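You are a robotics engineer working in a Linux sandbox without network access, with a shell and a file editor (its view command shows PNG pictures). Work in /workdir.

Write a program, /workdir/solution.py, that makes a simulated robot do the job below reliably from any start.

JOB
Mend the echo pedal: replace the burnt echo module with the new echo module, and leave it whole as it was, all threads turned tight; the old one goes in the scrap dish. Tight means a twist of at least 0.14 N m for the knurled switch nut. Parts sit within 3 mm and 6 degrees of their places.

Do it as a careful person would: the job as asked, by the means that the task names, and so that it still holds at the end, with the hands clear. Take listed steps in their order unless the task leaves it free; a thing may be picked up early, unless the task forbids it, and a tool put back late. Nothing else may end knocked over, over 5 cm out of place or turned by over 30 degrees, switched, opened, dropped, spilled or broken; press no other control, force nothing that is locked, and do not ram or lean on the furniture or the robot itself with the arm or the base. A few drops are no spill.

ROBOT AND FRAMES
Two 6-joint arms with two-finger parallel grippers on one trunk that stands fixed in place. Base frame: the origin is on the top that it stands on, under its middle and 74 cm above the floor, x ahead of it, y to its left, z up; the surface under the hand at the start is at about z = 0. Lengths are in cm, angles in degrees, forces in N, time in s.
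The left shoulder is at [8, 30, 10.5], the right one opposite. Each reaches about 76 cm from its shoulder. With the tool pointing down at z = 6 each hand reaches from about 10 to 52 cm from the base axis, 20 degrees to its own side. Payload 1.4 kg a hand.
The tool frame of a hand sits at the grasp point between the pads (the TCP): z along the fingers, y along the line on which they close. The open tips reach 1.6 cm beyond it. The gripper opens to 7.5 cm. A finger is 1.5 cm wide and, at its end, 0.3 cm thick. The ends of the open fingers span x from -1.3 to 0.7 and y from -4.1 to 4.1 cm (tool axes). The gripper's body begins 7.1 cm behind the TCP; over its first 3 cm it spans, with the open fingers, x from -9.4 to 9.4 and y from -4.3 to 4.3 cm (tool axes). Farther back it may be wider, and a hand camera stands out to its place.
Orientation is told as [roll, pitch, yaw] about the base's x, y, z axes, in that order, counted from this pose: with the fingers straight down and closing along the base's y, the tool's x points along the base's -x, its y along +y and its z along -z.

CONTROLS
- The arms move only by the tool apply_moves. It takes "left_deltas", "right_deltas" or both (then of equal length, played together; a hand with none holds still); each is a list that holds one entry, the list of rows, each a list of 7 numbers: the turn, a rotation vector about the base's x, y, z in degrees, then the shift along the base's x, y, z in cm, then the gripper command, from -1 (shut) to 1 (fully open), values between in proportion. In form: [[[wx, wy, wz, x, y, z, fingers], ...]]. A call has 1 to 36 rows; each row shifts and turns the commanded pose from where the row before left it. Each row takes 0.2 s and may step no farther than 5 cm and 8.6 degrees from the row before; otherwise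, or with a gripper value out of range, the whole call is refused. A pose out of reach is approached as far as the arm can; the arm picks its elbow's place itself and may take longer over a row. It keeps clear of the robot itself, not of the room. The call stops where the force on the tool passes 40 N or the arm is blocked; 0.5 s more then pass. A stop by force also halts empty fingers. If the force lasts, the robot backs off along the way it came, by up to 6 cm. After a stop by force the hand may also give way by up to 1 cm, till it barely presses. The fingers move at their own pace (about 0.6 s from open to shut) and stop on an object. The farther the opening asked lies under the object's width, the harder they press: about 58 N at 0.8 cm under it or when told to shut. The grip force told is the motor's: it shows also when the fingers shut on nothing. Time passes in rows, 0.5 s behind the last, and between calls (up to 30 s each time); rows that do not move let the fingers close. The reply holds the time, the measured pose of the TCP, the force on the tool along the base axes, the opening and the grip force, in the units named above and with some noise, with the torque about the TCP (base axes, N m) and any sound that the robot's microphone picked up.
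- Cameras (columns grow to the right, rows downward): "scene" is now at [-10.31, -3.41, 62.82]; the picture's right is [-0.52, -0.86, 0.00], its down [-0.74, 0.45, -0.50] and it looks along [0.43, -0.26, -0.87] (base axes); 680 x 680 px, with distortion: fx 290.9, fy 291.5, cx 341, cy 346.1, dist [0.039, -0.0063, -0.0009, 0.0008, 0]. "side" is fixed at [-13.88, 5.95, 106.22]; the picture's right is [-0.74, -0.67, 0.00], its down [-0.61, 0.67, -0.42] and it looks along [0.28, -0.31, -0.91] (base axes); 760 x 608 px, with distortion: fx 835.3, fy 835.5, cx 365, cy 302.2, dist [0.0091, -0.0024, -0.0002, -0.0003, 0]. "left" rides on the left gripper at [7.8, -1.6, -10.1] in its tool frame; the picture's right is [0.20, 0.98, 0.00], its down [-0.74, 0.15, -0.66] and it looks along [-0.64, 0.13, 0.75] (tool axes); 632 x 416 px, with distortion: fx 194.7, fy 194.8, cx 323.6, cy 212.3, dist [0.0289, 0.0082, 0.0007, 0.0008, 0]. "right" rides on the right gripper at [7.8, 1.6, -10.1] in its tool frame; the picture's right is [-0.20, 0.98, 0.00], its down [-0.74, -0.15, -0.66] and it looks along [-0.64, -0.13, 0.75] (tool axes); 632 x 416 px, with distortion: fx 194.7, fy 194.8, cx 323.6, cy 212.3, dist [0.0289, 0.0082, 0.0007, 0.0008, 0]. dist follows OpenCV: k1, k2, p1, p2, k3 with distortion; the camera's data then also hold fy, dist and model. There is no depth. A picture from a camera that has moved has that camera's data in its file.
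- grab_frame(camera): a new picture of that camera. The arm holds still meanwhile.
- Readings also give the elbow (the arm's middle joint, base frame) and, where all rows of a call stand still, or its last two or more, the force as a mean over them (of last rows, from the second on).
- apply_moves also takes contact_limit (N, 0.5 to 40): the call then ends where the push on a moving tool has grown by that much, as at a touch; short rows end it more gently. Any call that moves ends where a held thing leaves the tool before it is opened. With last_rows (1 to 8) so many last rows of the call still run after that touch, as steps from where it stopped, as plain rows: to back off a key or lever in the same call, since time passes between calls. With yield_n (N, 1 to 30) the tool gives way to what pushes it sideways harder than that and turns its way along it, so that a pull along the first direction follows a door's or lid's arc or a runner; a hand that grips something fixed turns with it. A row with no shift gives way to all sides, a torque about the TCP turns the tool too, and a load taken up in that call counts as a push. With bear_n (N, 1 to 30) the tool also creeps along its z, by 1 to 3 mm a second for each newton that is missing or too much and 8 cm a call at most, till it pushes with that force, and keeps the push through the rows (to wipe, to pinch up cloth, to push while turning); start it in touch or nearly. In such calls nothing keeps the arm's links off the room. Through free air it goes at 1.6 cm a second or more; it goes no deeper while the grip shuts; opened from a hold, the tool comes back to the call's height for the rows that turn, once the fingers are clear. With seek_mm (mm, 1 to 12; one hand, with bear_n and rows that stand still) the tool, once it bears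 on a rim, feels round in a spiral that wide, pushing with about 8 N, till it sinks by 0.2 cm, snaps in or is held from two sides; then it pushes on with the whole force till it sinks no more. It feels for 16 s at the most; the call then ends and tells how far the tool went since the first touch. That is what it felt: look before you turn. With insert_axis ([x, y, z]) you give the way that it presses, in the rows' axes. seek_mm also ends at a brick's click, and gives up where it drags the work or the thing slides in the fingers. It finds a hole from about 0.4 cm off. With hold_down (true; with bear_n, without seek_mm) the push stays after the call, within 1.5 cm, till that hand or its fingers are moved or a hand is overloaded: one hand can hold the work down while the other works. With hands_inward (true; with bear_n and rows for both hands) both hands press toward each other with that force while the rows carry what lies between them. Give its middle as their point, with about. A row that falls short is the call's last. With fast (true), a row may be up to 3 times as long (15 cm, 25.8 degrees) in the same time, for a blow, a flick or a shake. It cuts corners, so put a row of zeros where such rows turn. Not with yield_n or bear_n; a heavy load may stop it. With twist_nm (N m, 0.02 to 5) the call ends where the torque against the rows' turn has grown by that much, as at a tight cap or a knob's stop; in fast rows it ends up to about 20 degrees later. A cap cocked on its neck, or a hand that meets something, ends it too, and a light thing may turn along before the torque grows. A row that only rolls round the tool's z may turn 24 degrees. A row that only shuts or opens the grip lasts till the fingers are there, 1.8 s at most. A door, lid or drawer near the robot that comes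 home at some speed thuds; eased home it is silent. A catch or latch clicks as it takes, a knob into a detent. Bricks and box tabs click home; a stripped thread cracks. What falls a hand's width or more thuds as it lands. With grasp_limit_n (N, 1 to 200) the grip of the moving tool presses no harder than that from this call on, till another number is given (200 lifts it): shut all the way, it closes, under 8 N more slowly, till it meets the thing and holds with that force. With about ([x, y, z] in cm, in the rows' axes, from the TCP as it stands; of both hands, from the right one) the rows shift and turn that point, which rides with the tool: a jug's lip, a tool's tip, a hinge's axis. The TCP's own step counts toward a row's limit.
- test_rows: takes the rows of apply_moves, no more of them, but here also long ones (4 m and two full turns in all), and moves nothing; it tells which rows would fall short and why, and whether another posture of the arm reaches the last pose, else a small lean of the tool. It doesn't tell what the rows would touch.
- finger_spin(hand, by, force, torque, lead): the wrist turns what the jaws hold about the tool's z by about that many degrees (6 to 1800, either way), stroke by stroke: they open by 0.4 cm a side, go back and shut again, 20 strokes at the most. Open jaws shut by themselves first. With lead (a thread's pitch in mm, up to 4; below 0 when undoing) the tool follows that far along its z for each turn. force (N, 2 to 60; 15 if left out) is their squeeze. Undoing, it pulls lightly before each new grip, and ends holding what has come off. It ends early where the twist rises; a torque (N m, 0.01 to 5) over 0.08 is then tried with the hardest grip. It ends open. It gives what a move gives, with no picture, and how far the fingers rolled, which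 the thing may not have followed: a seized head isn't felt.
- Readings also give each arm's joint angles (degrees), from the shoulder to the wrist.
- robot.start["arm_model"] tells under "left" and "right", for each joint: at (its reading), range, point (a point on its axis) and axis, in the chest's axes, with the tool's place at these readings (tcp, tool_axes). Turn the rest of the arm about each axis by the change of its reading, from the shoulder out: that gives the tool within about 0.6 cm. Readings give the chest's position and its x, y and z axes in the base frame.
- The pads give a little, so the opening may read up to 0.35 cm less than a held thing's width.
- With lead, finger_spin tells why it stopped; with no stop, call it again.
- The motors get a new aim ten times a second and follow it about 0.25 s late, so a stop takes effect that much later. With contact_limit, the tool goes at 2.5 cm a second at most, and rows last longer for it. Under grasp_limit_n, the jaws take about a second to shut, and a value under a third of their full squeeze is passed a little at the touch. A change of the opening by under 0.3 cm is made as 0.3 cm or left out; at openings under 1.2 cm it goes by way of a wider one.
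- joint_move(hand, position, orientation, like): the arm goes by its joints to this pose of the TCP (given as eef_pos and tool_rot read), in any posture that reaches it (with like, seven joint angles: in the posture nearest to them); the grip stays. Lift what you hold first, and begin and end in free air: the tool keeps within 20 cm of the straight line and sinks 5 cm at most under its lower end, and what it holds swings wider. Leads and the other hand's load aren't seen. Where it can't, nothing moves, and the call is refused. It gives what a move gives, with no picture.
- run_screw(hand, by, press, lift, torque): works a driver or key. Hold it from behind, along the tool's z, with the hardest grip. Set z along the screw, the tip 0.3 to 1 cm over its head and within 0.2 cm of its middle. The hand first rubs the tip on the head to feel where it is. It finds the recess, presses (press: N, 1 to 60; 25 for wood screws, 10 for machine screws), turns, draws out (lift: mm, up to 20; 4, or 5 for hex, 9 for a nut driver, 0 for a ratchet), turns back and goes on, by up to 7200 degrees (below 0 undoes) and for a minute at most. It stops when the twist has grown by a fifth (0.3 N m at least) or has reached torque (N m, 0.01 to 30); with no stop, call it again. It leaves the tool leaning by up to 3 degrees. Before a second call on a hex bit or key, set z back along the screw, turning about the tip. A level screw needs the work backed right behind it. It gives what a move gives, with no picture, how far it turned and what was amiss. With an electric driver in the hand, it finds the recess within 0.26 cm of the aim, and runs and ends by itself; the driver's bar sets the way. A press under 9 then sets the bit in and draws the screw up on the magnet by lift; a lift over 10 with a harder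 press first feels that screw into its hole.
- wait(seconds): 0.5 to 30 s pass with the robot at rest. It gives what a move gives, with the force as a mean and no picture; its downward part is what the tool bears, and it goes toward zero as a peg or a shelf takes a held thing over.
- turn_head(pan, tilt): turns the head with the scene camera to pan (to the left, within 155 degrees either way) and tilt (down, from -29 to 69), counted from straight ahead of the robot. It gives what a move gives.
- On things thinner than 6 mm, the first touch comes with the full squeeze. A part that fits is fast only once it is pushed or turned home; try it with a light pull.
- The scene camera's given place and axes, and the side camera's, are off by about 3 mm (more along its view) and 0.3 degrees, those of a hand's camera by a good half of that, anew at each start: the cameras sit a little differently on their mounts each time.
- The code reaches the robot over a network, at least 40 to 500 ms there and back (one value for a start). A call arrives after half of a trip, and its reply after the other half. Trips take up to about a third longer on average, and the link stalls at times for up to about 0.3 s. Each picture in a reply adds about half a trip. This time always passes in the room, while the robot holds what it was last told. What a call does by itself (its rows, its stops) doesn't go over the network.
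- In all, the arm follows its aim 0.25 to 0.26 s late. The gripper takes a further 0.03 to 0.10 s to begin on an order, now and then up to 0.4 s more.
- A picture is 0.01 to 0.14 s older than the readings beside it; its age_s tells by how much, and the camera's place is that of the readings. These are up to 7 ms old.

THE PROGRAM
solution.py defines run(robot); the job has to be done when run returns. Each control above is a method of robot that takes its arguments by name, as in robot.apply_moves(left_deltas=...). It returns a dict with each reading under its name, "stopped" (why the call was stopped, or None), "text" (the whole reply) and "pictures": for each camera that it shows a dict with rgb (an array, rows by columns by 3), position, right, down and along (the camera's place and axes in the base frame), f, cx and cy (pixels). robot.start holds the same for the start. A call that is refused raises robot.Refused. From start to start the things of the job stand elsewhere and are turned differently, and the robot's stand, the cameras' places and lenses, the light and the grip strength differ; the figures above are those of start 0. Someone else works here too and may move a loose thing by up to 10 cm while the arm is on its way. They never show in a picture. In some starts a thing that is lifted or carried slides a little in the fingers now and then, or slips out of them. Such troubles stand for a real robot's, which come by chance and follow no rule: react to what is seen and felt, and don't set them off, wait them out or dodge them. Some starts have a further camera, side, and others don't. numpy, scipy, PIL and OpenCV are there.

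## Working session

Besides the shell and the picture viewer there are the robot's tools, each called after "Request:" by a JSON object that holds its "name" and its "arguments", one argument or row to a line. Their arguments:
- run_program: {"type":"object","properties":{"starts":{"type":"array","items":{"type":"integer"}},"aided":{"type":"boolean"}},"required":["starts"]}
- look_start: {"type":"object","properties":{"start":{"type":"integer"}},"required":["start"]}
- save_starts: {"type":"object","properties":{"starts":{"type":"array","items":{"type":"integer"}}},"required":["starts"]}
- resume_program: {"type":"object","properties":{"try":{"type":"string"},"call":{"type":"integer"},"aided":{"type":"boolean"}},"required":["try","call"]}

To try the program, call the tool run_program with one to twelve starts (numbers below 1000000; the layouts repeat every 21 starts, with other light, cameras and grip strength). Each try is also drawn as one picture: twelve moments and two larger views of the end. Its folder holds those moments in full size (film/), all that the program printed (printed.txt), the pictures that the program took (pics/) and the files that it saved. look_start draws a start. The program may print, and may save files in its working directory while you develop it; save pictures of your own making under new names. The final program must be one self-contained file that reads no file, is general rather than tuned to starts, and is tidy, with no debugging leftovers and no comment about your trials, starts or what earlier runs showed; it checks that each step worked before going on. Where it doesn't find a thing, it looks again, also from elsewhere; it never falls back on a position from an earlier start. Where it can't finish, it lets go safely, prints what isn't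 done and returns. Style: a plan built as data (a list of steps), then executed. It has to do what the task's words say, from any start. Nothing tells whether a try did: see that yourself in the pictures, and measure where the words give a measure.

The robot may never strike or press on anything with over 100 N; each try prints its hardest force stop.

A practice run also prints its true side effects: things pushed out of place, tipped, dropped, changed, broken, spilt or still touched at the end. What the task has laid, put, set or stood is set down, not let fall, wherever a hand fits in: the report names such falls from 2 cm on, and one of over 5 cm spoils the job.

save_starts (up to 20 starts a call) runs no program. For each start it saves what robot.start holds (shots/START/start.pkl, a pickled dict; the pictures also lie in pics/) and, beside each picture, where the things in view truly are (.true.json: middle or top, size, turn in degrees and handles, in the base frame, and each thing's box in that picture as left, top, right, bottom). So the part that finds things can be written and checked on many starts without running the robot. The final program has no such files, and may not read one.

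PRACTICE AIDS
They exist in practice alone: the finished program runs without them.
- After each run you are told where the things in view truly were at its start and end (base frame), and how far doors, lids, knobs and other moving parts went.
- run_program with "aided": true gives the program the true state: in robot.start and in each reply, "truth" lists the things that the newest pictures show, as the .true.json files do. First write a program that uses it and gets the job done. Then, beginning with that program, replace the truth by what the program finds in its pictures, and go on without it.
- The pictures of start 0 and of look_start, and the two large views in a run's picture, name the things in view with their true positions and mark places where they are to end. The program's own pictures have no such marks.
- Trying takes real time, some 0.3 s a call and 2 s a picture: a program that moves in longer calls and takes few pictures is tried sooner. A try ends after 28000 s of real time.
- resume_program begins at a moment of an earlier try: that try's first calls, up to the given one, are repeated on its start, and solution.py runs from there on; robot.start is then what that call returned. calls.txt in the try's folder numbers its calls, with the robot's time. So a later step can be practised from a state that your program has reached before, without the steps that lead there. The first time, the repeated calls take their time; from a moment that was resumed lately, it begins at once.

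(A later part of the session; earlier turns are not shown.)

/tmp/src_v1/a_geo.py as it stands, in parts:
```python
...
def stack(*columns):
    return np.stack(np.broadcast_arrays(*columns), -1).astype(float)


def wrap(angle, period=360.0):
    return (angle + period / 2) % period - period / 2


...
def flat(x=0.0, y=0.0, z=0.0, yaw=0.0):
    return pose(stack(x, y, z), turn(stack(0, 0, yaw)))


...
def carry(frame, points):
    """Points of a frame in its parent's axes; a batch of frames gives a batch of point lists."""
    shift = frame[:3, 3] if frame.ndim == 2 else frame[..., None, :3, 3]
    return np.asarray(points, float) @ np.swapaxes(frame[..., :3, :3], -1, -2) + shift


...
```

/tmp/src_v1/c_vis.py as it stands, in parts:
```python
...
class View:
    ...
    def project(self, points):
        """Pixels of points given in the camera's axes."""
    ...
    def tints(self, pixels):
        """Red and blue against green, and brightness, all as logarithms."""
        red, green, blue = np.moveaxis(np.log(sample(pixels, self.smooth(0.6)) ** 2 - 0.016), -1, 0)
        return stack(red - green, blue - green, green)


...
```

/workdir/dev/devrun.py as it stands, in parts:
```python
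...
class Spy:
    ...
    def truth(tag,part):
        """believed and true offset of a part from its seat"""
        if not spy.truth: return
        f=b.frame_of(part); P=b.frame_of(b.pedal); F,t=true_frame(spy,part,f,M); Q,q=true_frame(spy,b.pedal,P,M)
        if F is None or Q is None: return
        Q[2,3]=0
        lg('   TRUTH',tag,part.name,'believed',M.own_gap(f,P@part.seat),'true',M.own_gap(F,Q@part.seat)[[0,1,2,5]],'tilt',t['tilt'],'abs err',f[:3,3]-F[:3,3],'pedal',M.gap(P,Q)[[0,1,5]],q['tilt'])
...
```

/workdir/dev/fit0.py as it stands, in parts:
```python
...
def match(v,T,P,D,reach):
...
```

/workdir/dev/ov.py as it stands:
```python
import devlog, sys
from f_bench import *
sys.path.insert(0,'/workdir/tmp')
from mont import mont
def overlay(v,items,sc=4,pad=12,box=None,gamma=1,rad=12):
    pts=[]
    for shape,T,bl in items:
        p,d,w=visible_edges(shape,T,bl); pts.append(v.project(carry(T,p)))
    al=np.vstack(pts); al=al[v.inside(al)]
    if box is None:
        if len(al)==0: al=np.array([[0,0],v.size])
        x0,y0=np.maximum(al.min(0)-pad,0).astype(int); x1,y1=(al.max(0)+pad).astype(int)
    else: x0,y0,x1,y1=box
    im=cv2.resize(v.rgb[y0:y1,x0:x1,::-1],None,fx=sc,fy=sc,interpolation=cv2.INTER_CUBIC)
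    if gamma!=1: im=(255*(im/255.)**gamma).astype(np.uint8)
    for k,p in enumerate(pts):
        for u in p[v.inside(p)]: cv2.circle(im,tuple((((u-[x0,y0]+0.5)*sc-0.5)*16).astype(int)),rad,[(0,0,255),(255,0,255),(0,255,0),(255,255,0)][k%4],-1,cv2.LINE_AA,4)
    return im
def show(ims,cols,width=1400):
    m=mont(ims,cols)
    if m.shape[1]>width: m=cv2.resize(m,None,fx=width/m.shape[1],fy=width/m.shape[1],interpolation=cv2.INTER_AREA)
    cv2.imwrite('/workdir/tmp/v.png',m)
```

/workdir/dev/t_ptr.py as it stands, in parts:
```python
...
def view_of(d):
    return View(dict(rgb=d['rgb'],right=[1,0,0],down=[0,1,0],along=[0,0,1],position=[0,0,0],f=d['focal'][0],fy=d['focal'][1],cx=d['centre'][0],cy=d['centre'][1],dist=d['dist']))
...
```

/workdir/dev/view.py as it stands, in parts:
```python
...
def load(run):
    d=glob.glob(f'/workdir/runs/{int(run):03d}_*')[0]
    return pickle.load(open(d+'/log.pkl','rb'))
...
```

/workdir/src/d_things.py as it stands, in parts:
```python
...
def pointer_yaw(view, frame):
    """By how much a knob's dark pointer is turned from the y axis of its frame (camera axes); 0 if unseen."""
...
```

```bash
cd /workdir; cat src/h_job.py
```

```text
from g_plan import *

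# ---------------------------------------------------------------- the skills

HOVER = 3.5
LOOKOUTS = ((21, 28, 0), (19, 42, 30), (21, 14, -35))
RUB_FORCE, RUB_RADII = 2.5, (0.8, 0.9, 1.1, 0.8, 1.3, 1.0, 0.7, 1.3)
HOLD_FORCE, PUSH_FORCES = 23, (27, 32, 36)
THREAD_PITCH, THREAD_LENGTH, NUT_OPENING = 0.1, 0.6, 3.5
SNUG_TWIST, TIGHT_TWIST = 0.18, 0.25


class Job:
    def __init__(self, robot):
        self.rig = Rig(robot)
        self.bench = Bench(self.rig)
        self.planner = Planner(self.bench)
        self.pedal, self.parts, self.frame_of = self.bench.pedal, self.bench.parts, self.bench.frame_of
        self.fixed_cameras = [name for name in ("scene", "side") if name in robot.start["pictures"]]

    # moving

    def travel(self, hand, goal, opening=None):
        """Brings a hand through free air to a pose; the other one makes room unless it has a duty."""
        if self.rig.other(hand).duty is None:
            self.rest(self.rig.other(hand))
        self.go(hand, goal, hand.opening if opening is None else opening)

    def go(self, hand, goal, opening):
        way = self.planner.route(hand, goal, hand.width if hand.part else opening)
        if way is None:
            raise Trouble(f"no free way for the {hand.side} hand")
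        hand.opening, hand.duty = opening, None
        hand.glide(way)

    def rest(self, hand):
        side = hand.link.outward
        self.go(hand, tool_at([*(hand.link.base[:2] + [13, 15 * side]), 15, 0, 0, 50 * side]), hand.opening)
        hand.duty = "rest"

    def withdraw(self):
        """Rests both hands, the one that is farther on its own side first."""
        for hand in sorted(self.rig.hands, key=lambda hand: -hand.tool[1, 3] * hand.link.outward):
            if hand.duty != "rest":
                self.rest(hand)

    # looking

    def look(self, hand):
        return Sight(self.rig, hand.side)

    def sights(self):
        """Pictures from ever new places."""
        for name in [hand.side for hand in self.rig.hands if hand.duty is None] + self.fixed_cameras:
            yield Sight(self.rig, name)
        for x, y, spin in LOOKOUTS:
            for hand in [hand for hand in self.rig.hands if hand.duty != "hold"]:
                try:
                    self.travel(hand, tool_at([x, y * hand.link.outward, 13, 0, 0, spin * hand.link.outward]))
                except Trouble:
                    continue
                yield self.look(hand)
                yield Sight(self.rig, "scene")

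    def find(self, *things):
        """Looks round until the places of the things are known."""
        sights = self.sights()
        while missing := [thing for thing in things if self.frame_of(thing) is None]:
            sight = next(sights, None)
            if sight is None:
                raise Trouble(f"the {missing[0].name} is not in sight")
            for thing in missing:
                self.bench.spot(sight, thing)

    def check(self, sight, thing):
        """Measures a thing anew and tells how far off it was; if it is not there, the step is given up."""
        before = self.frame_of(thing)
        if not self.bench.see(sight, thing):
            if not thing.hand:
                self.bench.lose(thing)
            raise Trouble(f"the {thing.name} is not where it was")
        return norm(gap(self.frame_of(thing), before)[:3])

    def survey(self):
        bench = self.bench
        self.rig.call("turn_head", pan=0.0, tilt=69.0)
        sights = [Sight(self.rig, "scene")]
        bench.spot_leaflet(sights[0])
        bench.chart(sights)
        self.withdraw()
        sights.append(Sight(self.rig, "scene"))
        if bench.leaflet.frame is None:
            bench.spot_leaflet(sights[1])
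        self.find(self.pedal, bench.spares, bench.scrap)
        bench.chart(sights)

    def calibrate(self, side):
        """Shows a hand the pedal from several sides, which tells the errors of its joints."""
        hand = next(hand for hand in self.rig.hands if hand.side == side)
        self.find(self.pedal)
        seen = 0
        for roll in (0, 55, -55):
            self.travel(hand, self.planner.overlook(hand, self.pedal, roll), 4.5)
            seen += self.bench.see(self.look(hand), self.pedal)
        if not seen:
            self.bench.lose(self.pedal)
            raise Trouble("the pedal is not where it seemed to be")

    # pressing with shut fingers

    def press_on(self, hand, spot, force):
        """Presses down on the pedal with shut fingers; spot is their pose in its axes."""
        self.travel(hand, raised(self.frame_of(self.pedal) @ spot, HOVER + 0.5), 0.0)
        for height in (1.8, 0.4):
            if self.check(self.look(hand), self.pedal) > 2.0:
                raise Trouble("the pedal has been moved")
            hand.settle(raised(self.frame_of(self.pedal) @ spot, height), 0.1)
        hand.duty = "hold"
        if not hand.touch_down(0.4):
            raise Trouble("the fingers did not meet the pedal")
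        hand.press(force)
        log("holding", hand.side, hand.force, gap(hand.tool, self.frame_of(self.pedal) @ spot))  # dev

    def let_up(self):
        for hand in self.rig.hands:
            if hand.duty == "hold":
                hand.duty = None
                hand.rise(2.5)

    # taking and setting down

    def take(self, part, hand, grasp, span):
        """Brings the fingers round a part, looking on the way, and shuts them."""
        self.travel(hand, raised(self.frame_of(part) @ grasp, HOVER), opening_for(part, span))
        if not part.seated:
            self.bench.attend(part, LOOSE_SPREAD)
        for height in (1.5, 0.0, 0.0):
            if self.check(self.look(hand), self.pedal if part.seated else part) > 2.0:
                raise Trouble(f"the {part.name} has been moved")
            hand.settle(raised(self.frame_of(part) @ grasp, height), 0.06 if height == 0 else 0.12)
        self.shut(hand, part, span)
        self.bench.attach(part, hand, grasp)

    def shut(self, hand, part, span):
        hand.grip(0.0)
        log("shut", part.name, hand.width, span)  # dev
        if abs(hand.width + 0.12 - span) > 0.3:
            hand.grip(opening_for(part, span))
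            raise Trouble(f"the fingers did not get hold of the {part.name}")

    def fetch(self, part, goal):
        """Gets a loose part into a hand that can bring it to goal; the table serves for a change of hands."""
        for _ in range(2):
            self.find(part)
            frames = [self.frame_of(part), goal]
            through = self.planner.grasp(part, frames)
            choice = through or self.planner.grasp(part, frames[:1])
            if choice is None:
                raise Trouble(f"no hand can take the {part.name}")
            self.take(part, *choice)
            part.hand.rise(2.5)
            if through:
                return
            self.park(part.name, goal)
        raise Trouble(f"no hand can bring the {part.name} to its place")

    def let_go(self, part, seated=False):
        hand = part.hand
        hand.ease()
        self.bench.detach(part, seated)
        hand.grip(opening_for(part, hand.width))
        hand.rise(HOVER)

    def set_down(self, part, frame):
        hand = part.hand
        self.travel(hand, raised(frame @ inv(part.frame), 2.0))
        self.bench.see(self.look(hand), part)
        hand.settle(raised(frame @ inv(part.frame), 0.7), 0.15)
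        if not hand.touch_down(0.7):
            raise Trouble(f"nothing bears the {part.name}")
        log("set down", part.name, gap(self.frame_of(part), frame))  # dev
        self.let_go(part)
        self.bench.attend(part, LOOSE_SPREAD)
        if not self.bench.see(self.look(hand), part):
            self.bench.lose(part)

    def park(self, name, next_place=None):
        """Sets a held part down on bare table."""
        part = self.parts[name]
        self.let_up()
        if part.hand:
            self.find(self.pedal)
            next_place = self.frame_of(self.pedal) @ part.seat if next_place is None else next_place
            frame = self.planner.parking(part.hand, part, next_place)
            if frame is None:
                raise Trouble(f"no room to set the {name} down")
            self.set_down(part, frame)
        self.find(part)

    def discard(self, name):
        """Sets a part down in the scrap dish."""
        part, dish = self.parts[name], self.bench.scrap
        self.let_up()
        self.find(dish)
        if part.hand and self.planner.in_dish(part.hand, part, dish) is None:
            self.park(name, dish.frame)
        if not part.hand and not dish.holds(part.frame, 1.3):
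            self.fetch(part, raised(dish.frame, DISH_FLOOR))
        if part.hand:
            self.travel(part.hand, raised(self.place_in(dish, part) @ inv(part.frame), 5.0))
            self.find_anew(dish)
            self.set_down(part, self.place_in(dish, part))
        self.find(part)
        if not dish.holds(part.frame, 1.3):
            raise Trouble(f"the {name} is not in the {dish.name}")

    def place_in(self, dish, part):
        frame = self.planner.in_dish(part.hand, part, dish)
        if frame is None:
            raise Trouble(f"the {part.hand.side} hand does not reach into the {dish.name}")
        return frame

    def find_anew(self, thing):
        self.bench.lose(thing)
        self.find(thing)

    # taking the pedal apart

    def pull_off(self, name):
        """Pulls a part off its seat while the other hand holds the pedal down."""
        part = self.parts[name]
        if not part.seated:
            return
        self.find(self.pedal)
        hand, grasp, span, hold = self.planner.pull(part)
        self.press_on(self.rig.other(hand), hold, HOLD_FORCE)
        self.take(part, hand, grasp, span)
        start = hand.read[2, 3]
        try:
            for step in (2.5, 1.2, 1.2, 1.2, 1.2):
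                hand.shift((0, 0, step), int(step / 0.3))
                log("pull", gap(hand.read, hand.command), hand.read[2, 3] - start, hand.force, hand.width)  # dev
                if hand.read[2, 3] - start > part.clear + 0.7 and hand.command[2, 3] - hand.read[2, 3] < 1.0:
                    hand.command = hand.read
                    return
            raise Trouble(f"the {name} does not come off")
        except Trouble:
            self.let_go(part, True)
            self.confirm_seat(hand, part)
            raise

    def nut_pose(self, yaw, lift=0.0):
        nut = self.parts["nut"]
        return raised(self.frame_of(nut) @ grasp_of(nut, yaw, 0.0)[0], lift)

    def ready_to_screw(self, nut, undo):
        """Holds the pedal and brings the other hand over the nut; gives it and the yaws of its strokes."""
        self.find(self.pedal)
        hand, low, high, hold = self.planner.screwing(nut)
        start, end = (low, high) if undo else (high, low)
        self.press_on(self.rig.other(hand), hold, HOLD_FORCE)
        self.travel(hand, self.nut_pose(start, HOVER), NUT_OPENING)
        self.confirm_seat(hand, nut)
        return hand, start, end

    def release_nut(self, hand):
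        if hand.opening < NUT_OPENING:
            hand.ease()
            hand.grip(NUT_OPENING)

    def regrip_nut(self, hand, yaw):
        """Brings the open fingers to a yaw round the nut and shuts them."""
        nut = self.parts["nut"]
        self.release_nut(hand)
        hand.glide([self.nut_pose(yaw, 0.4)])
        self.confirm_seat(hand, nut)
        hand.settle(self.nut_pose(yaw), 0.1, 3)
        self.shut(hand, nut, nut.spans[0])

    def turn_nut(self, hand, start, end, **limits):
        yaws = np.linspace(start, end, int(abs(end - start) / 7.5) + 2)[1:]
        stop = hand.follow([hand.aim(self.nut_pose(yaw, THREAD_PITCH * (yaw - start) / 360)) for yaw in yaws], **limits)
        log("stroke", self.parts["nut"].lift, stop, gap(hand.read, hand.command), hand.force, hand.moment, hand.width)  # dev
        return stop

    def lifts_freely(self, hand):
        """Tries with a light pull whether what the fingers grip comes along."""
        start = hand.read[2, 3]
        for pulled, needed in ((1.0, 0.3), (2.0, 1.15)):
            hand.shift((0, 0, 1.0), 4)
            log("lift test", hand.read[2, 3] - start)  # dev
            if hand.read[2, 3] - start < needed:
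                hand.shift((0, 0, -pulled), 4)
                return False
        return True

    def unscrew(self, name):
        nut = self.parts[name]
        if not nut.seated:
            return
        hand, start, end = self.ready_to_screw(nut, True)
        for _ in range(int(2 * 360 * THREAD_LENGTH / THREAD_PITCH / (end - start))):
            self.regrip_nut(hand, start)
            self.turn_nut(hand, start, end)
            low = hand.read[2, 3]
            if nut.lift > THREAD_LENGTH - 0.25 and self.lifts_freely(hand):
                self.bench.reseat(nut, True, nut.lift + hand.read[2, 3] - low)
                self.bench.attach(nut, hand, grasp_of(nut, end, 0.0)[0])
                hand.rise(1.2)
                return
        raise Trouble("the nut does not come off")

    def lift_off(self, name):
        part = self.parts[name]
        if not part.seated:
            return
        self.find(self.pedal)
        choice = self.planner.grasp(part, [self.frame_of(part)])
        if choice is None:
            raise Trouble(f"no hand can take the {name}")
        self.take(part, *choice)
        start = part.hand.tool
        for height in (0.8, 2.0, part.clear + 1.2):
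            part.hand.settle(raised(start, height), 0.15, 2)

    # putting it together

    def over_seat(self, part, lift):
        """The tool's pose that holds a part over its seat."""
        return raised(self.frame_of(self.pedal) @ part.seat @ inv(part.frame), lift)

    def off_seat(self, part):
        return own_gap(self.frame_of(part), self.frame_of(self.pedal) @ part.seat)

    def observe(self, part, pedal_too):
        """Measures a held part and the pedal under it."""
        sight = self.look(part.hand)
        self.check(sight, part)
        if pedal_too and self.check(sight, self.pedal) > 2.0:
            raise Trouble("the pedal has been moved")
        truth("observe", part)  # dev

    def confirm_seat(self, hand, part):
        """Makes sure that a part stands on its seat, and measures how high."""
        sight = self.look(hand)
        self.check(sight, self.pedal)
        if not self.bench.gauge(sight, part):
            self.bench.lose(part)
            raise Trouble(f"the {part.name} is not on its seat")
        truth("seat", part)  # dev

    def line_up(self, part):
        """Brings a held part just over its seat. A wide one hides the pedal, so it first waits beside it."""
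        hand, above = part.hand, self.over_seat(part, part.clear + 1.3)
        beside = [flat(*self.frame_of(self.pedal)[:2, 1] * side) @ above for side in (-7, 7)]
        self.travel(hand, min(beside, key=lambda t: self.planner.strain(hand, t, hand.width)) if part.wide else above)
        self.observe(part, True)
        if part.wide:
            hand.glide([self.over_seat(part, part.clear + 1.3)], 1.2)
        for lift in (part.clear + 0.6, part.entry + 0.3):
            hand.settle(self.over_seat(part, lift), 0.06, 2)
            self.observe(part, not part.wide)
        hand.settle(self.over_seat(part, part.entry + 0.3), 0.06, 2)

    def rub(self, part, radius):
        """Rubs a held part lightly on what bears it, in a spiral that narrows toward its seat."""
        hand, share = part.hand, np.arange(1, 37) / 36
        size, angles = np.minimum(9 * share, (1 - share) / 0.89), 28 * share + CHANCE.uniform(0, 2 * np.pi)
        spiral = flat(radius * size * np.cos(angles), radius * size * np.sin(angles), self.off_seat(part)[2],
                      2.5 * part.wide * size * np.sin(1.5 * angles))
        aims = hand.aim(self.frame_of(self.pedal) @ part.seat @ spiral @ inv(part.frame))
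        hand.follow([hand.link.lead_for(aim, -RUB_FORCE * UP) for aim in aims])

    def work_in(self, part, depth):
        """Lowers a held part to within depth of its seat, rubbing it over whatever stops it."""
        for radius in RUB_RADII:
            part.hand.touch_down(0.0)
            self.observe(part, not part.wide)
            off = self.off_seat(part)
            log("borne", off, part.hand.force)  # dev
            if norm(off[:2]) > 0.55:
                break
            if off[2] < depth:
                return
            self.rub(part, radius)
        raise Trouble(f"the {part.name} does not go onto its seat")

    def fit(self, name, depth):
        """Sets a part on its seat, no higher than depth, and lets go of it."""
        part = self.parts[name]
        self.find(self.pedal)
        if part.seated and part.lift < depth + 0.15:
            return
        if not part.hand:
            self.fetch(part, self.frame_of(self.pedal) @ part.seat)
        hand, self.rig.heard = part.hand, ""
        self.check(self.look(hand), part)
        self.line_up(part)
        self.work_in(part, depth)
        self.let_go(part, True)
        self.confirm_seat(hand, part)
        if part.lift > depth + 0.15:
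            raise Trouble(f"the {name} stands too high")

    def plug_in(self, name, depth):
        """Fits a part and pushes on its top till it snaps home."""
        part = self.parts[name]
        if part.home:
            return
        self.fit(name, depth)
        hand, spot = self.planner.pushing(part)
        for force in PUSH_FORCES:
            self.press_on(hand, spot, force)
            self.let_up()
            self.confirm_seat(hand, part)
            part.home = self.rig.heard.rfind("snap") > self.rig.heard.rfind("pop")
            if part.home:
                return
        self.bench.reseat(part, True, depth + 0.2)
        raise Trouble(f"the {name} does not snap home")

    def screw_on(self, name, depth):
        """Fits the nut, runs it down its thread and turns it tight."""
        nut, friction = self.parts[name], [0.12]
        if nut.home:
            return
        self.fit(name, depth)
        hand, start, end = self.ready_to_screw(nut, False)
        for _ in range(int(1.7 * 360 * THREAD_LENGTH / THREAD_PITCH / (start - end))):
            self.regrip_nut(hand, start)
            if not self.turn_nut(hand, start, end, twist_nm=SNUG_TWIST):
                friction.append(hand.moment[2])
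                continue
            log("holder after stop", self.rig.other(hand).force)  # dev
            self.rig.other(hand).press(HOLD_FORCE)
            self.regrip_nut(hand, start)
            nut.home = self.twist_to(hand, start, np.median(friction) + TIGHT_TWIST)
            if nut.home:
                self.release_nut(hand)
                hand.rise(HOVER)
                self.confirm_seat(hand, nut)
                self.let_up()
                return
        raise Trouble("the nut does not get tight")

    def twist_to(self, hand, start, twist):
        """Turns the nut on in small steps; tells whether the wrist came to bear a twist."""
        holder, felt = self.rig.other(hand), []
        held_at = holder.read
        for yaw in np.arange(start, start - 60, -5.0):
            self.turn_nut(hand, yaw, yaw - 5.0)
            log("holder", holder.force, gap(holder.read, held_at))  # dev
            felt.append(hand.moment[2])
            if len(felt) > 2 and np.mean(felt[-3:]) > twist:
                return True
            if norm(gap(holder.read, held_at)[:3]) > 0.8:
                raise Trouble("the pedal turns with the nut")
        return False

    # when a step has gone wrong

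    def free(self, hand):
        """Takes a hand clear of what it touches."""
        if hand.duty != "rest":
            hand.ease()
            if hand.part and hand.width < hand.part.size.min() / 2:
                self.bench.lose(hand.part)
            if not hand.part and hand.opening < hand.width - 0.3:
                hand.grip(min(hand.width + 1.2, 7.5))
            hand.duty = None
            hand.rise(float(np.clip(7.5 - hand.beads()[:, 2].min(), 0.5, 6.0)))

    def put_aside(self, hand):
        if hand.part:
            self.park(hand.part.name)
```

```bash
cd /workdir; cat src/i_run.py; cat dev/lg.sh dev/tr.py; ls dev runs; nproc
```

```text
from h_job import *

# ---------------------------------------------------------------- the plan

ATTEMPTS = 6
PLAN = [
    ("survey",),
    ("calibrate", "left"),
    ("calibrate", "right"),
    ("pull_off", "knob 3"),
    ("park", "knob 3"),
    ("pull_off", "knob 2"),
    ("park", "knob 2"),
    ("pull_off", "knob 1"),
    ("park", "knob 1"),
    ("unscrew", "nut"),
    ("park", "nut"),
    ("lift_off", "cover"),
    ("park", "cover"),
    ("pull_off", "burnt module"),
    ("discard", "burnt module"),
    ("plug_in", "new module", 0.25),
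    ("fit", "cover", 0.3),
    ("screw_on", "nut", 0.9),
    ("plug_in", "knob 1", 0.45),
    ("plug_in", "knob 2", 0.45),
    ("plug_in", "knob 3", 0.45),
    ("withdraw",),
]


def tried(action, *arguments):
    """Runs an action and tells whether it worked."""
    try:
        action(*arguments)
    except Trouble as trouble:
        print(f"{action.__name__}: {trouble}")
        log("TROUBLE", action.__name__, trouble)  # dev
        return False
    return True


def recover(job, empty_hands):
    """Frees the hands, the one that holds the pedal last, and may set down what they carry."""
    for hand in sorted(job.rig.hands, key=lambda hand: hand.duty == "hold"):
        tried(job.free, hand)
    for hand in job.rig.hands if empty_hands else ():
        tried(job.put_aside, hand)


def carry_out(job, action, *arguments):
    for attempt in range(ATTEMPTS):
        if tried(getattr(job, action), *arguments):
            return True
        recover(job, attempt % 2 == 1)
    return False


def run(robot):
    job = Job(robot)
    for index, step in enumerate(PLAN):
        if not carry_out(job, *step):
            tried(job.withdraw)
            print("Not done:", "; ".join(" ".join(left[:2]) for left in PLAN[index:]))
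            return
    print("The pedal is mended and the burnt module is in the scrap dish.")
#!/bin/bash
# lg.sh RUN [exclude-regex]
f=$(ls -d /workdir/runs/$1* | head -1)
grep -v -E " (${2:-settled|route|touch|measure|shut|mount|STATE}) " $f/out.txt | sed 's/abs err.*//; s/\(stroke [^ ]*\) None \[[^]]* \([^ ]*\)\] \[[^]]*\] \[[^]]* \([^ ]*\)\]/\1 lead \2 Mz \3/' | cut -c1-${3:-170}
"""python tr.py RUN glob... : shows traced fits"""
import sys,glob,pickle; sys.path.insert(0,'/workdir/dev')
from ov import *
def crop(d,size=460,dots=True):
    px=d['px']; h,w=d['rgb'].shape[:2]; px=px[(px[:,0]>0)&(px[:,0]<w)&(px[:,1]>0)&(px[:,1]<h)]
    if len(px)==0: px=np.array([[0,0],[w,h]])
    c=(px.min(0)+px.max(0))/2; r=max(np.ptp(px,axis=0).max()/2+8,36); sc=size/(2*r)
    M=np.array([[sc,0,size/2-sc*c[0]],[0,sc,size/2-sc*c[1]]])
    im=cv2.warpAffine(d['rgb'][...,::-1],M,(size,size),flags=cv2.INTER_CUBIC)
    if dots:
        for u in px@M[:,:2].T+M[:,2]: cv2.circle(im,tuple((u*16).astype(int)),14,(0,0,255),-1,cv2.LINE_AA,4)
    return im
if __name__=='__main__':
    run=glob.glob(f'/workdir/runs/{int(sys.argv[1].split("_")[0]):03d}_*{sys.argv[1].partition("_")[2]}')[0]; ims=[]
    raw='-r' in sys.argv; full='-f' in sys.argv
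    for g in [a for a in sys.argv[2:] if a[0]!='-']:
        g=f'{int(g):04d}*' if g.isdigit() else g
        for f in sorted(glob.glob(f'{run}/tr/{g}*')):
            d=pickle.load(open(f,'rb'))
            if full:
                im=d['rgb'][...,::-1].copy()
                for u in d['px']: cv2.circle(im,tuple((u*16).astype(int)),8,(0,0,255),-1,cv2.LINE_AA,4)
            else: im=crop(d,dots=not raw)
            cv2.putText(im,f'{f.split("/")[-1][:-4]} {d["match"]:.2f}',(4,16),0,0.55,(0,255,255),2); ims.append(im)
    show(ims[:12],2 if full else 3 if len(ims)<=9 else 4)
dev:
__pycache__
arm.py
base1.py
base2.py
base3.py
cal1.py
cal2.py
chk.py
cov1.py
devlog.py
devrun.py
dish1.py
draw.py
ex.py
ex2.py
ex3.py
fing.py
fing2.py
fit0.py
fr.py
geo.py
kin.py
lg.sh
o.sh
ov.py
ped2.py
pr.sh
shapefit.py
t_col.py
t_dry.py
t_leaf.py
t_leaf2.py
t_plan.py
t_ptr.py
t_spot.py
t_view.py
tr.py
view.py
vis.py

runs:
003_start8
004_start8
005_start8
006_start25
007_start8
008_start12
008_start27
008_start36
008_start8
009_start8
010_start8
011_start8
012_start8
013_start8
014_start8
015_start8
016_start8
017_start8
018_start8
019_start8
020_start8
021_start8
022_start2
022_start33
022_start45
022_start8
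023_start2
023_start33
023_start45
024_start2
024_start33
024_start45
025_start8
026_start8
027_start8
028_start8
029_start8
030_start8
031_start8
032_start8
033_start8
034_start8
035_start8
2
```

```bash
cd /workdir; cat dev/t_ptr.py; python - <<'E'
import pickle,numpy as np
T=pickle.load(open('tmp/truth.pkl','rb'))
print(type(T), list(T)[:5])
t=T[0]
print(type(t))
for k in (0,1,2,3,5):
    t=T[k]
    items=t if isinstance(t,list) else [x for v in t.values() for x in (v if isinstance(v,list) else [v])]
    print(k,[(x['name'][:14],x['yaw']) for x in items])
E
grep -E "pointer|TRUTH seat knob|TRUTH observe knob" runs/035_start8/out.txt | cut -c1-220 | head -40
```

```text
import sys,glob,pickle; sys.path.insert(0,'/workdir/dev'); import devlog
sys.argv=['x']
from tr import crop,show
from h_job import *
def view_of(d):
    return View(dict(rgb=d['rgb'],right=[1,0,0],down=[0,1,0],along=[0,0,1],position=[0,0,0],f=d['focal'][0],fy=d['focal'][1],cx=d['centre'][0],cy=d['centre'][1],dist=d['dist']))
if __name__=='__main__':
    ims=[]
    for n in (656,667,675,709,721,730,763,775,785):
        f=glob.glob(f'/workdir/runs/035_start8/tr/{n:04d}_knob*')[0]; d=pickle.load(open(f,'rb')); v=view_of(d)
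        print(n,[round(pointer_yaw(v,d['frame']@flat(z=dz)),1) for dz in (0,0.05,0.1,0.15)])
        px=d['px']; c=px.mean(0); sc=9; M=np.array([[sc,0,200-sc*c[0]],[0,sc,200-sc*c[1]]])
        im=cv2.warpAffine(d['rgb'][...,::-1],M,(400,400),flags=cv2.INTER_CUBIC)
        for u in np.vstack([px,v.project(carry(d['frame'],stack(0,np.linspace(0,0.8,5),1.5)))])@M[:,:2].T+M[:,2]: cv2.circle(im,tuple((u*16).astype(int)),20,(0,0,255),-1,cv2.LINE_AA,4)
        ims.append(im)
    show(ims,3)
<class 'dict'> [0, 1, 2, 3, 4]
<class 'dict'>
643 pointer 0.58 -1.00 -0.64
646 pointer 0.68 -5.00 2.53
649 pointer 0.84 -3.00 0.67
654 pointer 0.84 3.00 -0.30
656 pointer 0.57 0.00 0.38
656    TRUTH observe knob 1 believed [-0.09 0.09 2.55 -0.38 -0.13 0.80] true [-0.30 0.16 2.70 5.00] tilt 1 abs err [-0.22 0.61 -0.15] pedal [-0.04 0.86 1.41] 0
659 pointer 0.79 -3.00 -0.51
659    TRUTH observe knob 1 believed [-0.14 -0.14 1.23 -0.28 0.29 -3.46] true [-0.26 -0.16 1.30 4.00] tilt 0 abs err [-0.14 0.68 -0.07] pedal [-0.03 0.84 1.37] 0
661 pointer 0.83 -1.00 0.20
661    TRUTH observe knob 1 believed [-0.06 -0.09 1.22 0.12 0.34 -1.86] true [-0.24 -0.06 1.30 6.00] tilt 1 abs err [-0.15 0.61 -0.08] pedal [-0.01 0.83 1.36] 0
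667 pointer 0.67 2.00 -1.02
667    TRUTH observe knob 1 believed [0.08 -0.11 0.72 0.10 -0.26 1.13] true [-0.05 -0.10 0.80 8.00] tilt 1 abs err [-0.13 0.67 -0.08] pedal [-0.00 0.83 1.36] 0
671 pointer 0.82 -1.00 -0.10
671    TRUTH observe knob 1 believed [0.08 0.03 -0.04 -0.14 0.15 -0.55] true [-0.12 0.02 0.10 8.00] tilt 1 abs err [-0.10 0.59 -0.14] pedal [-0.01 0.82 1.37] 0
675    TRUTH seat knob 1 believed [0.00 0.00 0.07 0.00 0.00 0.00] true [-0.03 -0.00 0.10 8.00] tilt 0 abs err [-0.13 0.75 -0.03] pedal [0.00 0.80 1.36] 0
691    TRUTH seat knob 1 believed [0.00 0.00 0.13 0.00 0.00 0.00] true [-0.03 -0.00 0.00 8.00] tilt 0 abs err [-0.11 0.75 0.13] pedal [0.02 0.81 1.32] 0
694 pointer 0.50 10.00 0.87
697 pointer 0.61 4.00 0.74
701 pointer 0.67 3.00 -3.58
707 pointer 0.61 1.00 -0.26
709 pointer 0.69 -3.00 2.14
709    TRUTH observe knob 2 believed [-0.24 0.02 2.54 0.34 0.43 -0.51] true [-0.24 0.08 2.60 -14.00] tilt 1 abs err [-0.11 0.75 -0.06] pedal [0.02 0.78 1.32] 0
712 pointer 0.69 -2.00 1.85
712    TRUTH observe knob 2 believed [0.00 0.08 1.57 0.08 0.13 -0.18] true [-0.03 0.13 1.60 -14.00] tilt 0 abs err [-0.09 0.71 -0.03] pedal [0.02 0.77 1.35] 0
715 pointer 0.73 -2.00 1.89
715    TRUTH observe knob 2 believed [0.12 0.04 1.18 -0.21 -0.01 -0.19] true [0.07 0.11 1.20 -14.00] tilt 0 abs err [-0.11 0.69 -0.02] pedal [0.02 0.76 1.34] 0
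721 pointer 0.70 -1.00 0.63
721    TRUTH observe knob 2 believed [0.06 0.17 0.89 0.20 0.15 -0.47] true [0.09 0.21 0.90 -14.00] tilt 1 abs err [-0.11 0.77 -0.01] pedal [0.01 0.76 1.36] 0
726 pointer 0.69 -2.00 2.15
726    TRUTH observe knob 2 believed [-0.04 -0.04 0.04 -0.57 0.39 0.23] true [-0.05 0.04 0.10 -13.00] tilt 1 abs err [-0.13 0.71 -0.06] pedal [0.01 0.76 1.35] 0
730    TRUTH seat knob 2 believed [0.00 0.00 0.03 0.00 0.00 0.00] true [-0.05 0.04 0.10 -13.00] tilt 0 abs err [-0.08 0.68 -0.07] pedal [0.01 0.75 1.36] 0
745    TRUTH seat knob 2 believed [0.00 0.00 0.06 0.00 0.00 0.00] true [-0.05 0.04 0.00 -13.00] tilt 0 abs err [-0.11 0.70 0.06] pedal [-0.02 0.77 1.25] 0
747 pointer 0.44 7.00 1.19
750 pointer 0.63 8.00 -2.97
755 pointer 0.69 0.00 -1.03
761 pointer 0.68 -3.00 2.30
763 pointer 0.70 -3.00 3.03
763    TRUTH observe knob 3 believed [-0.27 -0.16 2.41 0.12 0.55 0.48] true [-0.32 -0.08 2.50 -15.00] tilt 1 abs err [-0.07 0.70 -0.09] pedal [-0.00 0.77 1.25] 0
766 pointer 0.76 -3.00 2.65
766    TRUTH observe knob 3 believed [0.11 0.03 1.63 -0.09 0.13 -0.53] true [0.02 0.06 1.70 -16.00] tilt 1 abs err [-0.00 0.68 -0.07] pedal [-0.00 0.77 1.25] 0Traceback (most recent call last):
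  File "<stdin>", line 9, in <module>
KeyError: 'yaw'
```

```bash
cd /workdir; cat > dev/t_ptr2.py <<'E'
import sys,glob,pickle,re; sys.path.insert(0,'/workdir/dev'); import devlog
from t_ptr import *
import builtins; builtins.log=lambda *a:None
def data(runs):
    out=[]
    for run in runs:
        last={}
        for l in open(run+'/out.txt'):
            w=l.split()
            if len(w)>4 and w[1]=='pointer': last[int(w[0])]=float(w[3])+float(w[4])
            m=re.match(r'(\d+)\s+TRUTH observe knob (\d) believed \[(.*?)\] true \[(.*?)\]',l)
            if m and int(m[1]) in last:
                n=int(m[1]); b=float(m[3].split()[-1]); t=float(m[4].split()[-1])
                d=pickle.load(open(glob.glob(f'{run}/tr/{n:04d}_knob*')[0],'rb'))
                out.append((n,d,t-(b-last[n])))
    return out
if __name__=='__main__':
    D=data(['/workdir/runs/035_start8'])
    E=[]
    for n,d,want in D:
        v=view_of(d); e=[wrap(pointer_yaw(v,d['frame']@flat(z=dz))-want) for dz in (0,0.05,0.1,0.15,0.2)]
        E.append(e); print(n,round(want,1),np.round(e,1), 'eye',np.round(inv(d['frame'])[:3,3],1))
    print(np.sqrt(np.mean(np.square(E),0)))
E
python dev/t_ptr2.py; python - <<'E'
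import pickle
T=pickle.load(open('/workdir/tmp/truth.pkl','rb'))
print(T[0].keys()); 
for k,v in T[0].items(): print(k,v)
E
```

```text
656 4.6 [-4.2 -1.1  2.   5.2  9. ] eye [-3.9 -8.3 11.3]
659 4.0 [-7.6 -5.4 -2.6  0.2  4.9] eye [-4.  -8.3 11.2]
661 7.1 [-8.1 -5.6 -2.2  1.4  5.9] eye [-3.5 -8.5 11.2]
667 7.8 [-6.9 -4.  -1.2  1.6  5.5] eye [-3.4 -8.6 11.2]
671 7.5 [-8.5 -5.8 -3.   0.5  4.9] eye [-3.5 -8.6 11.2]
709 -14.3 [13.3  8.4  3.2 -2.5 -7.9] eye [ 8.6 -1.8 11.3]
712 -14.0 [13.8  8.8  3.5 -1.9 -7.4] eye [ 8.6 -1.6 11.2]
715 -13.9 [13.8  8.8  3.3 -2.2 -7.6] eye [ 8.6 -1.6 11.3]
721 -13.9 [13.5  8.5  3.  -2.4 -8.1] eye [ 8.6 -1.6 11.2]
726 -13.1 [13.2  8.1  2.8 -2.8 -8.4] eye [ 8.6 -1.6 11.2]
763 -15.4 [15.5 10.4  5.3  0.1 -5. ] eye [ 8.6 -1.6 11.4]
766 -15.8 [15.3 10.1  5.3  0.4 -4.8] eye [ 8.5 -1.6 11.4]
769 -14.9 [13.7  8.5  3.6 -1.5 -6.4] eye [ 8.5 -1.5 11.4]
775 -14.0 [13.2  8.3  3.  -2.  -7.1] eye [ 8.5 -1.4 11.4]
781 -13.7 [13.3  8.4  2.9 -2.1 -7. ] eye [ 8.5 -1.3 11.4]
[12.08  7.73  3.29  2.18  6.8 ]
dict_keys(['echo pedal base', 'echo pedal cover', 'new echo module', 'knurled switch nut', 'pedal knob', 'scrap dish', 'patch lead', 'power plug', 'patch lead tray'])
echo pedal base {'name': 'echo pedal base', 'centre': [23.1, -24.9, 2.7], 'size': [16.0, 5.8, 5.3], 'yaw': -75.0, 'tilt': 0, 'foot_top_z': [0.0, 5.3], 'box': [273, 254, 363, 365]}
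echo pedal cover {'name': 'echo pedal cover', 'centre': [23.1, -24.9, 2.2], 'size': [16.0, 5.8, 3.1], 'yaw': -75.0, 'tilt': 0, 'foot_top_z': [0.6, 3.7], 'box': [270, 246, 363, 365]}
new echo module {'name': 'new echo module', 'centre': [13.5, -3.0, 1.3], 'size': [2.2, 3.4, 1.8], 'yaw': -99.0, 'tilt': 0, 'foot_top_z': [0.4, 2.2], 'box': [238, 452, 268, 485]}
knurled switch nut {'name': 'knurled switch nut', 'centre': [24.7, -31.0, 4.1], 'size': [2.2, 2.2, 0.9], 'yaw': -75.0, 'tilt': 0, 'foot_top_z': [3.7, 4.6], 'box': [331, 252, 347, 269]}
pedal knob {'name': 'pedal knob', 'centre': [21.5, -18.9, 4.6], 'size': [1.7, 1.7, 1.6], 'yaw': -75.0, 'tilt': 0, 'foot_top_z': [3.8, 5.4], 'box': [288, 326, 301, 342]}
scrap dish {'name': 'scrap dish', 'top': [14.4, -46.0, 0.4], 'size': [10.2, 8.2], 'yaw': -113.0}
patch lead {'name': 'patch lead', 'centre': [34.7, 30.9, 0.7], 'corners': [[39.9, 29.8, 0.6], [39.9, 32.5, 0.6], [28.3, 32.8, 1.0], [28.3, 28.8, 1.0]], 'top_z': 1.0, 'box': [-32, 567, -22, 582]}
power plug {'name': 'power plug', 'centre': [46.7, 28.8, 0.9], 'size': [1.1, 1.1, 4.6], 'yaw': -90.0, 'tilt': 91, 'foot_top_z': [0.4, 1.5]}
patch lead tray {'name': 'patch lead tray', 'centre': [31.2, 30.8, 0.5], 'size': [22.4, 21.5, 1.0], 'yaw': -90.0, 'tilt': 0, 'foot_top_z': [0.0, 1.0], 'box': [-32, 452, 82, 619]}
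```

```bash
cd /workdir; cat > /tmp/a.py <<'E'
import sys; sys.path.insert(0,'/workdir/dev')
from t_ptr2 import *
D=data(['/workdir/runs/035_start8']); ims=[]
for n,d,want in [D[0],D[3],D[5],D[8],D[10],D[13]]:
    v=view_of(d); px=d['px']; c=px.mean(0); sc=12; M=np.array([[sc,0,250-sc*c[0]],[0,sc,250-sc*c[1]]])
    im=cv2.warpAffine(d['rgb'][...,::-1],M,(500,500),flags=cv2.INTER_LANCZOS4)
    ims.append(im)
show(ims,3)
E
python /tmp/a.py
```

```text
(no output)
```

View /workdir/tmp/v.png

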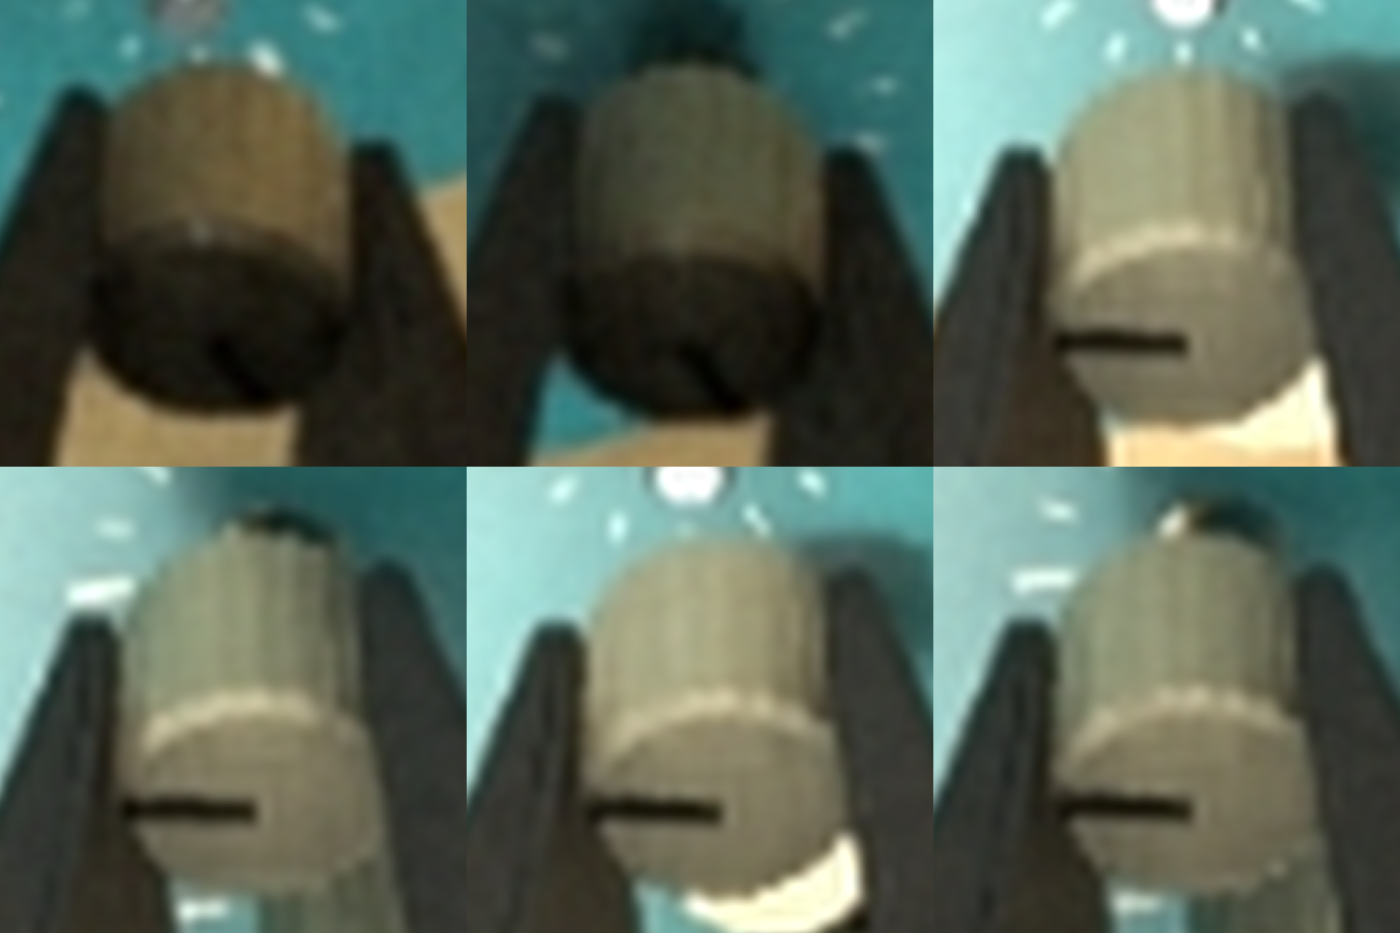

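```bash
cd /workdir; cat > /tmp/a.py <<'E'
import sys; sys.path.insert(0,'/workdir/dev')
from t_ptr2 import *
def ptr(view, frame, firm, z=1.63, r0=0.1, r1=0.66):
    def light(yaws, asides, radii):
        points = stack(*np.meshgrid(asides, radii, indexing="ij"), z).reshape(-1, 3)
        pixels = view.project(carry(frame @ flat(yaw=yaws), points))
        return view.tints(pixels)[..., 2].reshape(len(yaws), len(asides), len(radii))
    yaws = np.arange(-180.0, 180.0, 2)
    bands = light(yaws, [-0.18, 0, 0.18], np.linspace(0.3, 0.66, 7))
    dark = np.median(bands[:, [0, 2]].min(1) - bands[:, 1], 1)
    yaw = yaws[np.argmax(dark)]
    asides, radii = np.linspace(-0.2, 0.2, 21), np.linspace(r0, r1, 12)
    for _ in range(3):
        band = np.exp(light(np.array([yaw]), asides, radii)[0])
        weights = np.maximum((band.min(0) + np.minimum(band[0], band[-1])) / 2 +0.25*(np.minimum(band[0], band[-1])-band.min(0))- band, 0) + 1e-9
        middles = asides @ weights / weights.sum(0)
        A = np.vstack([stack(1, radii), [firm, 0]])
        a, b = np.linalg.lstsq(A, np.r_[middles, 0], rcond=None)[0]
        yaw -= np.degrees(b)
    return yaw
D=data(['/workdir/runs/035_start8'])
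for firm in (0,0.5,1,2,10):
  for dz in (-0.06,0,0.06):
    e=np.array([wrap(ptr(view_of(d),d['frame']@flat(z=dz),firm)-want) for n,d,want in D])
    print(firm,dz,np.round(e,0),round(np.sqrt(np.mean(e**2)),2))
E
python /tmp/a.py
```

```text
0 -0.06 [ 2.  3.  1.  1.  1. -2. -1. -1. -0. -1. -0.  0. -0. -0.  1.] 1.24
0 0 [ 4.  4.  3.  1.  2. -2. -1. -1. -0. -1. -0.  0. -0. -0.  0.] 1.9
0 0.06 [27.  4.  4. -0.  1. -2. -1. -1. -0. -1. -0.  0. -0. -1.  0.] 7.2
0.5 -0.06 [ 2.  2.  1.  1.  1. -1. -0.  0.  1.  0.  1.  1.  1.  0.  1.] 1.02
0.5 0 [ 3.  4.  3.  1.  2. -1. -1. -1. -0. -1.  0.  1. -0. -0.  1.] 1.69
0.5 0.06 [25.  3.  4.  0.  2. -2. -2. -1. -1. -1. -1. -0. -1. -1. -0.] 6.72
1 -0.06 [ 1.  1. -0. -0. -1.  1.  2.  2.  2.  2.  3.  3.  2.  2.  3.] 1.9
1 0 [ 3.  3.  3.  1.  1. -1. -0. -0. -0. -0.  1.  1.  0. -0.  1.] 1.54
1 0.06 [22.  5.  5.  2.  3. -3. -3. -3. -2. -3. -1. -1. -2. -2. -2.] 6.35
2 -0.06 [ 1. -1. -2. -1. -2.  4.  5.  4.  4.  4.  6.  6.  5.  5.  5.] 4.09
2 0 [ 4.  3.  2.  1.  1. -0.  0.  0.  0. -0.  2.  2.  1.  0.  1.] 1.52
2 0.06 [20. 10.  5.  4.  4. -5. -4. -4. -4. -5. -3. -2. -4. -4. -4.] 6.81
10 -0.06 [ 0. -2. -3. -3. -4.  7.  7.  7.  7.  6.  9.  9.  7.  7.  7.] 6.31
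10 0 [ 4.  2.  1.  1.  0.  0.  1.  0.  0. -0.  3.  3.  1.  1.  1.] 1.69
10 0.06 [15.  9.  5.  5.  5. -6. -6. -6. -6. -7. -4. -4. -6. -6. -5.] 6.81
```

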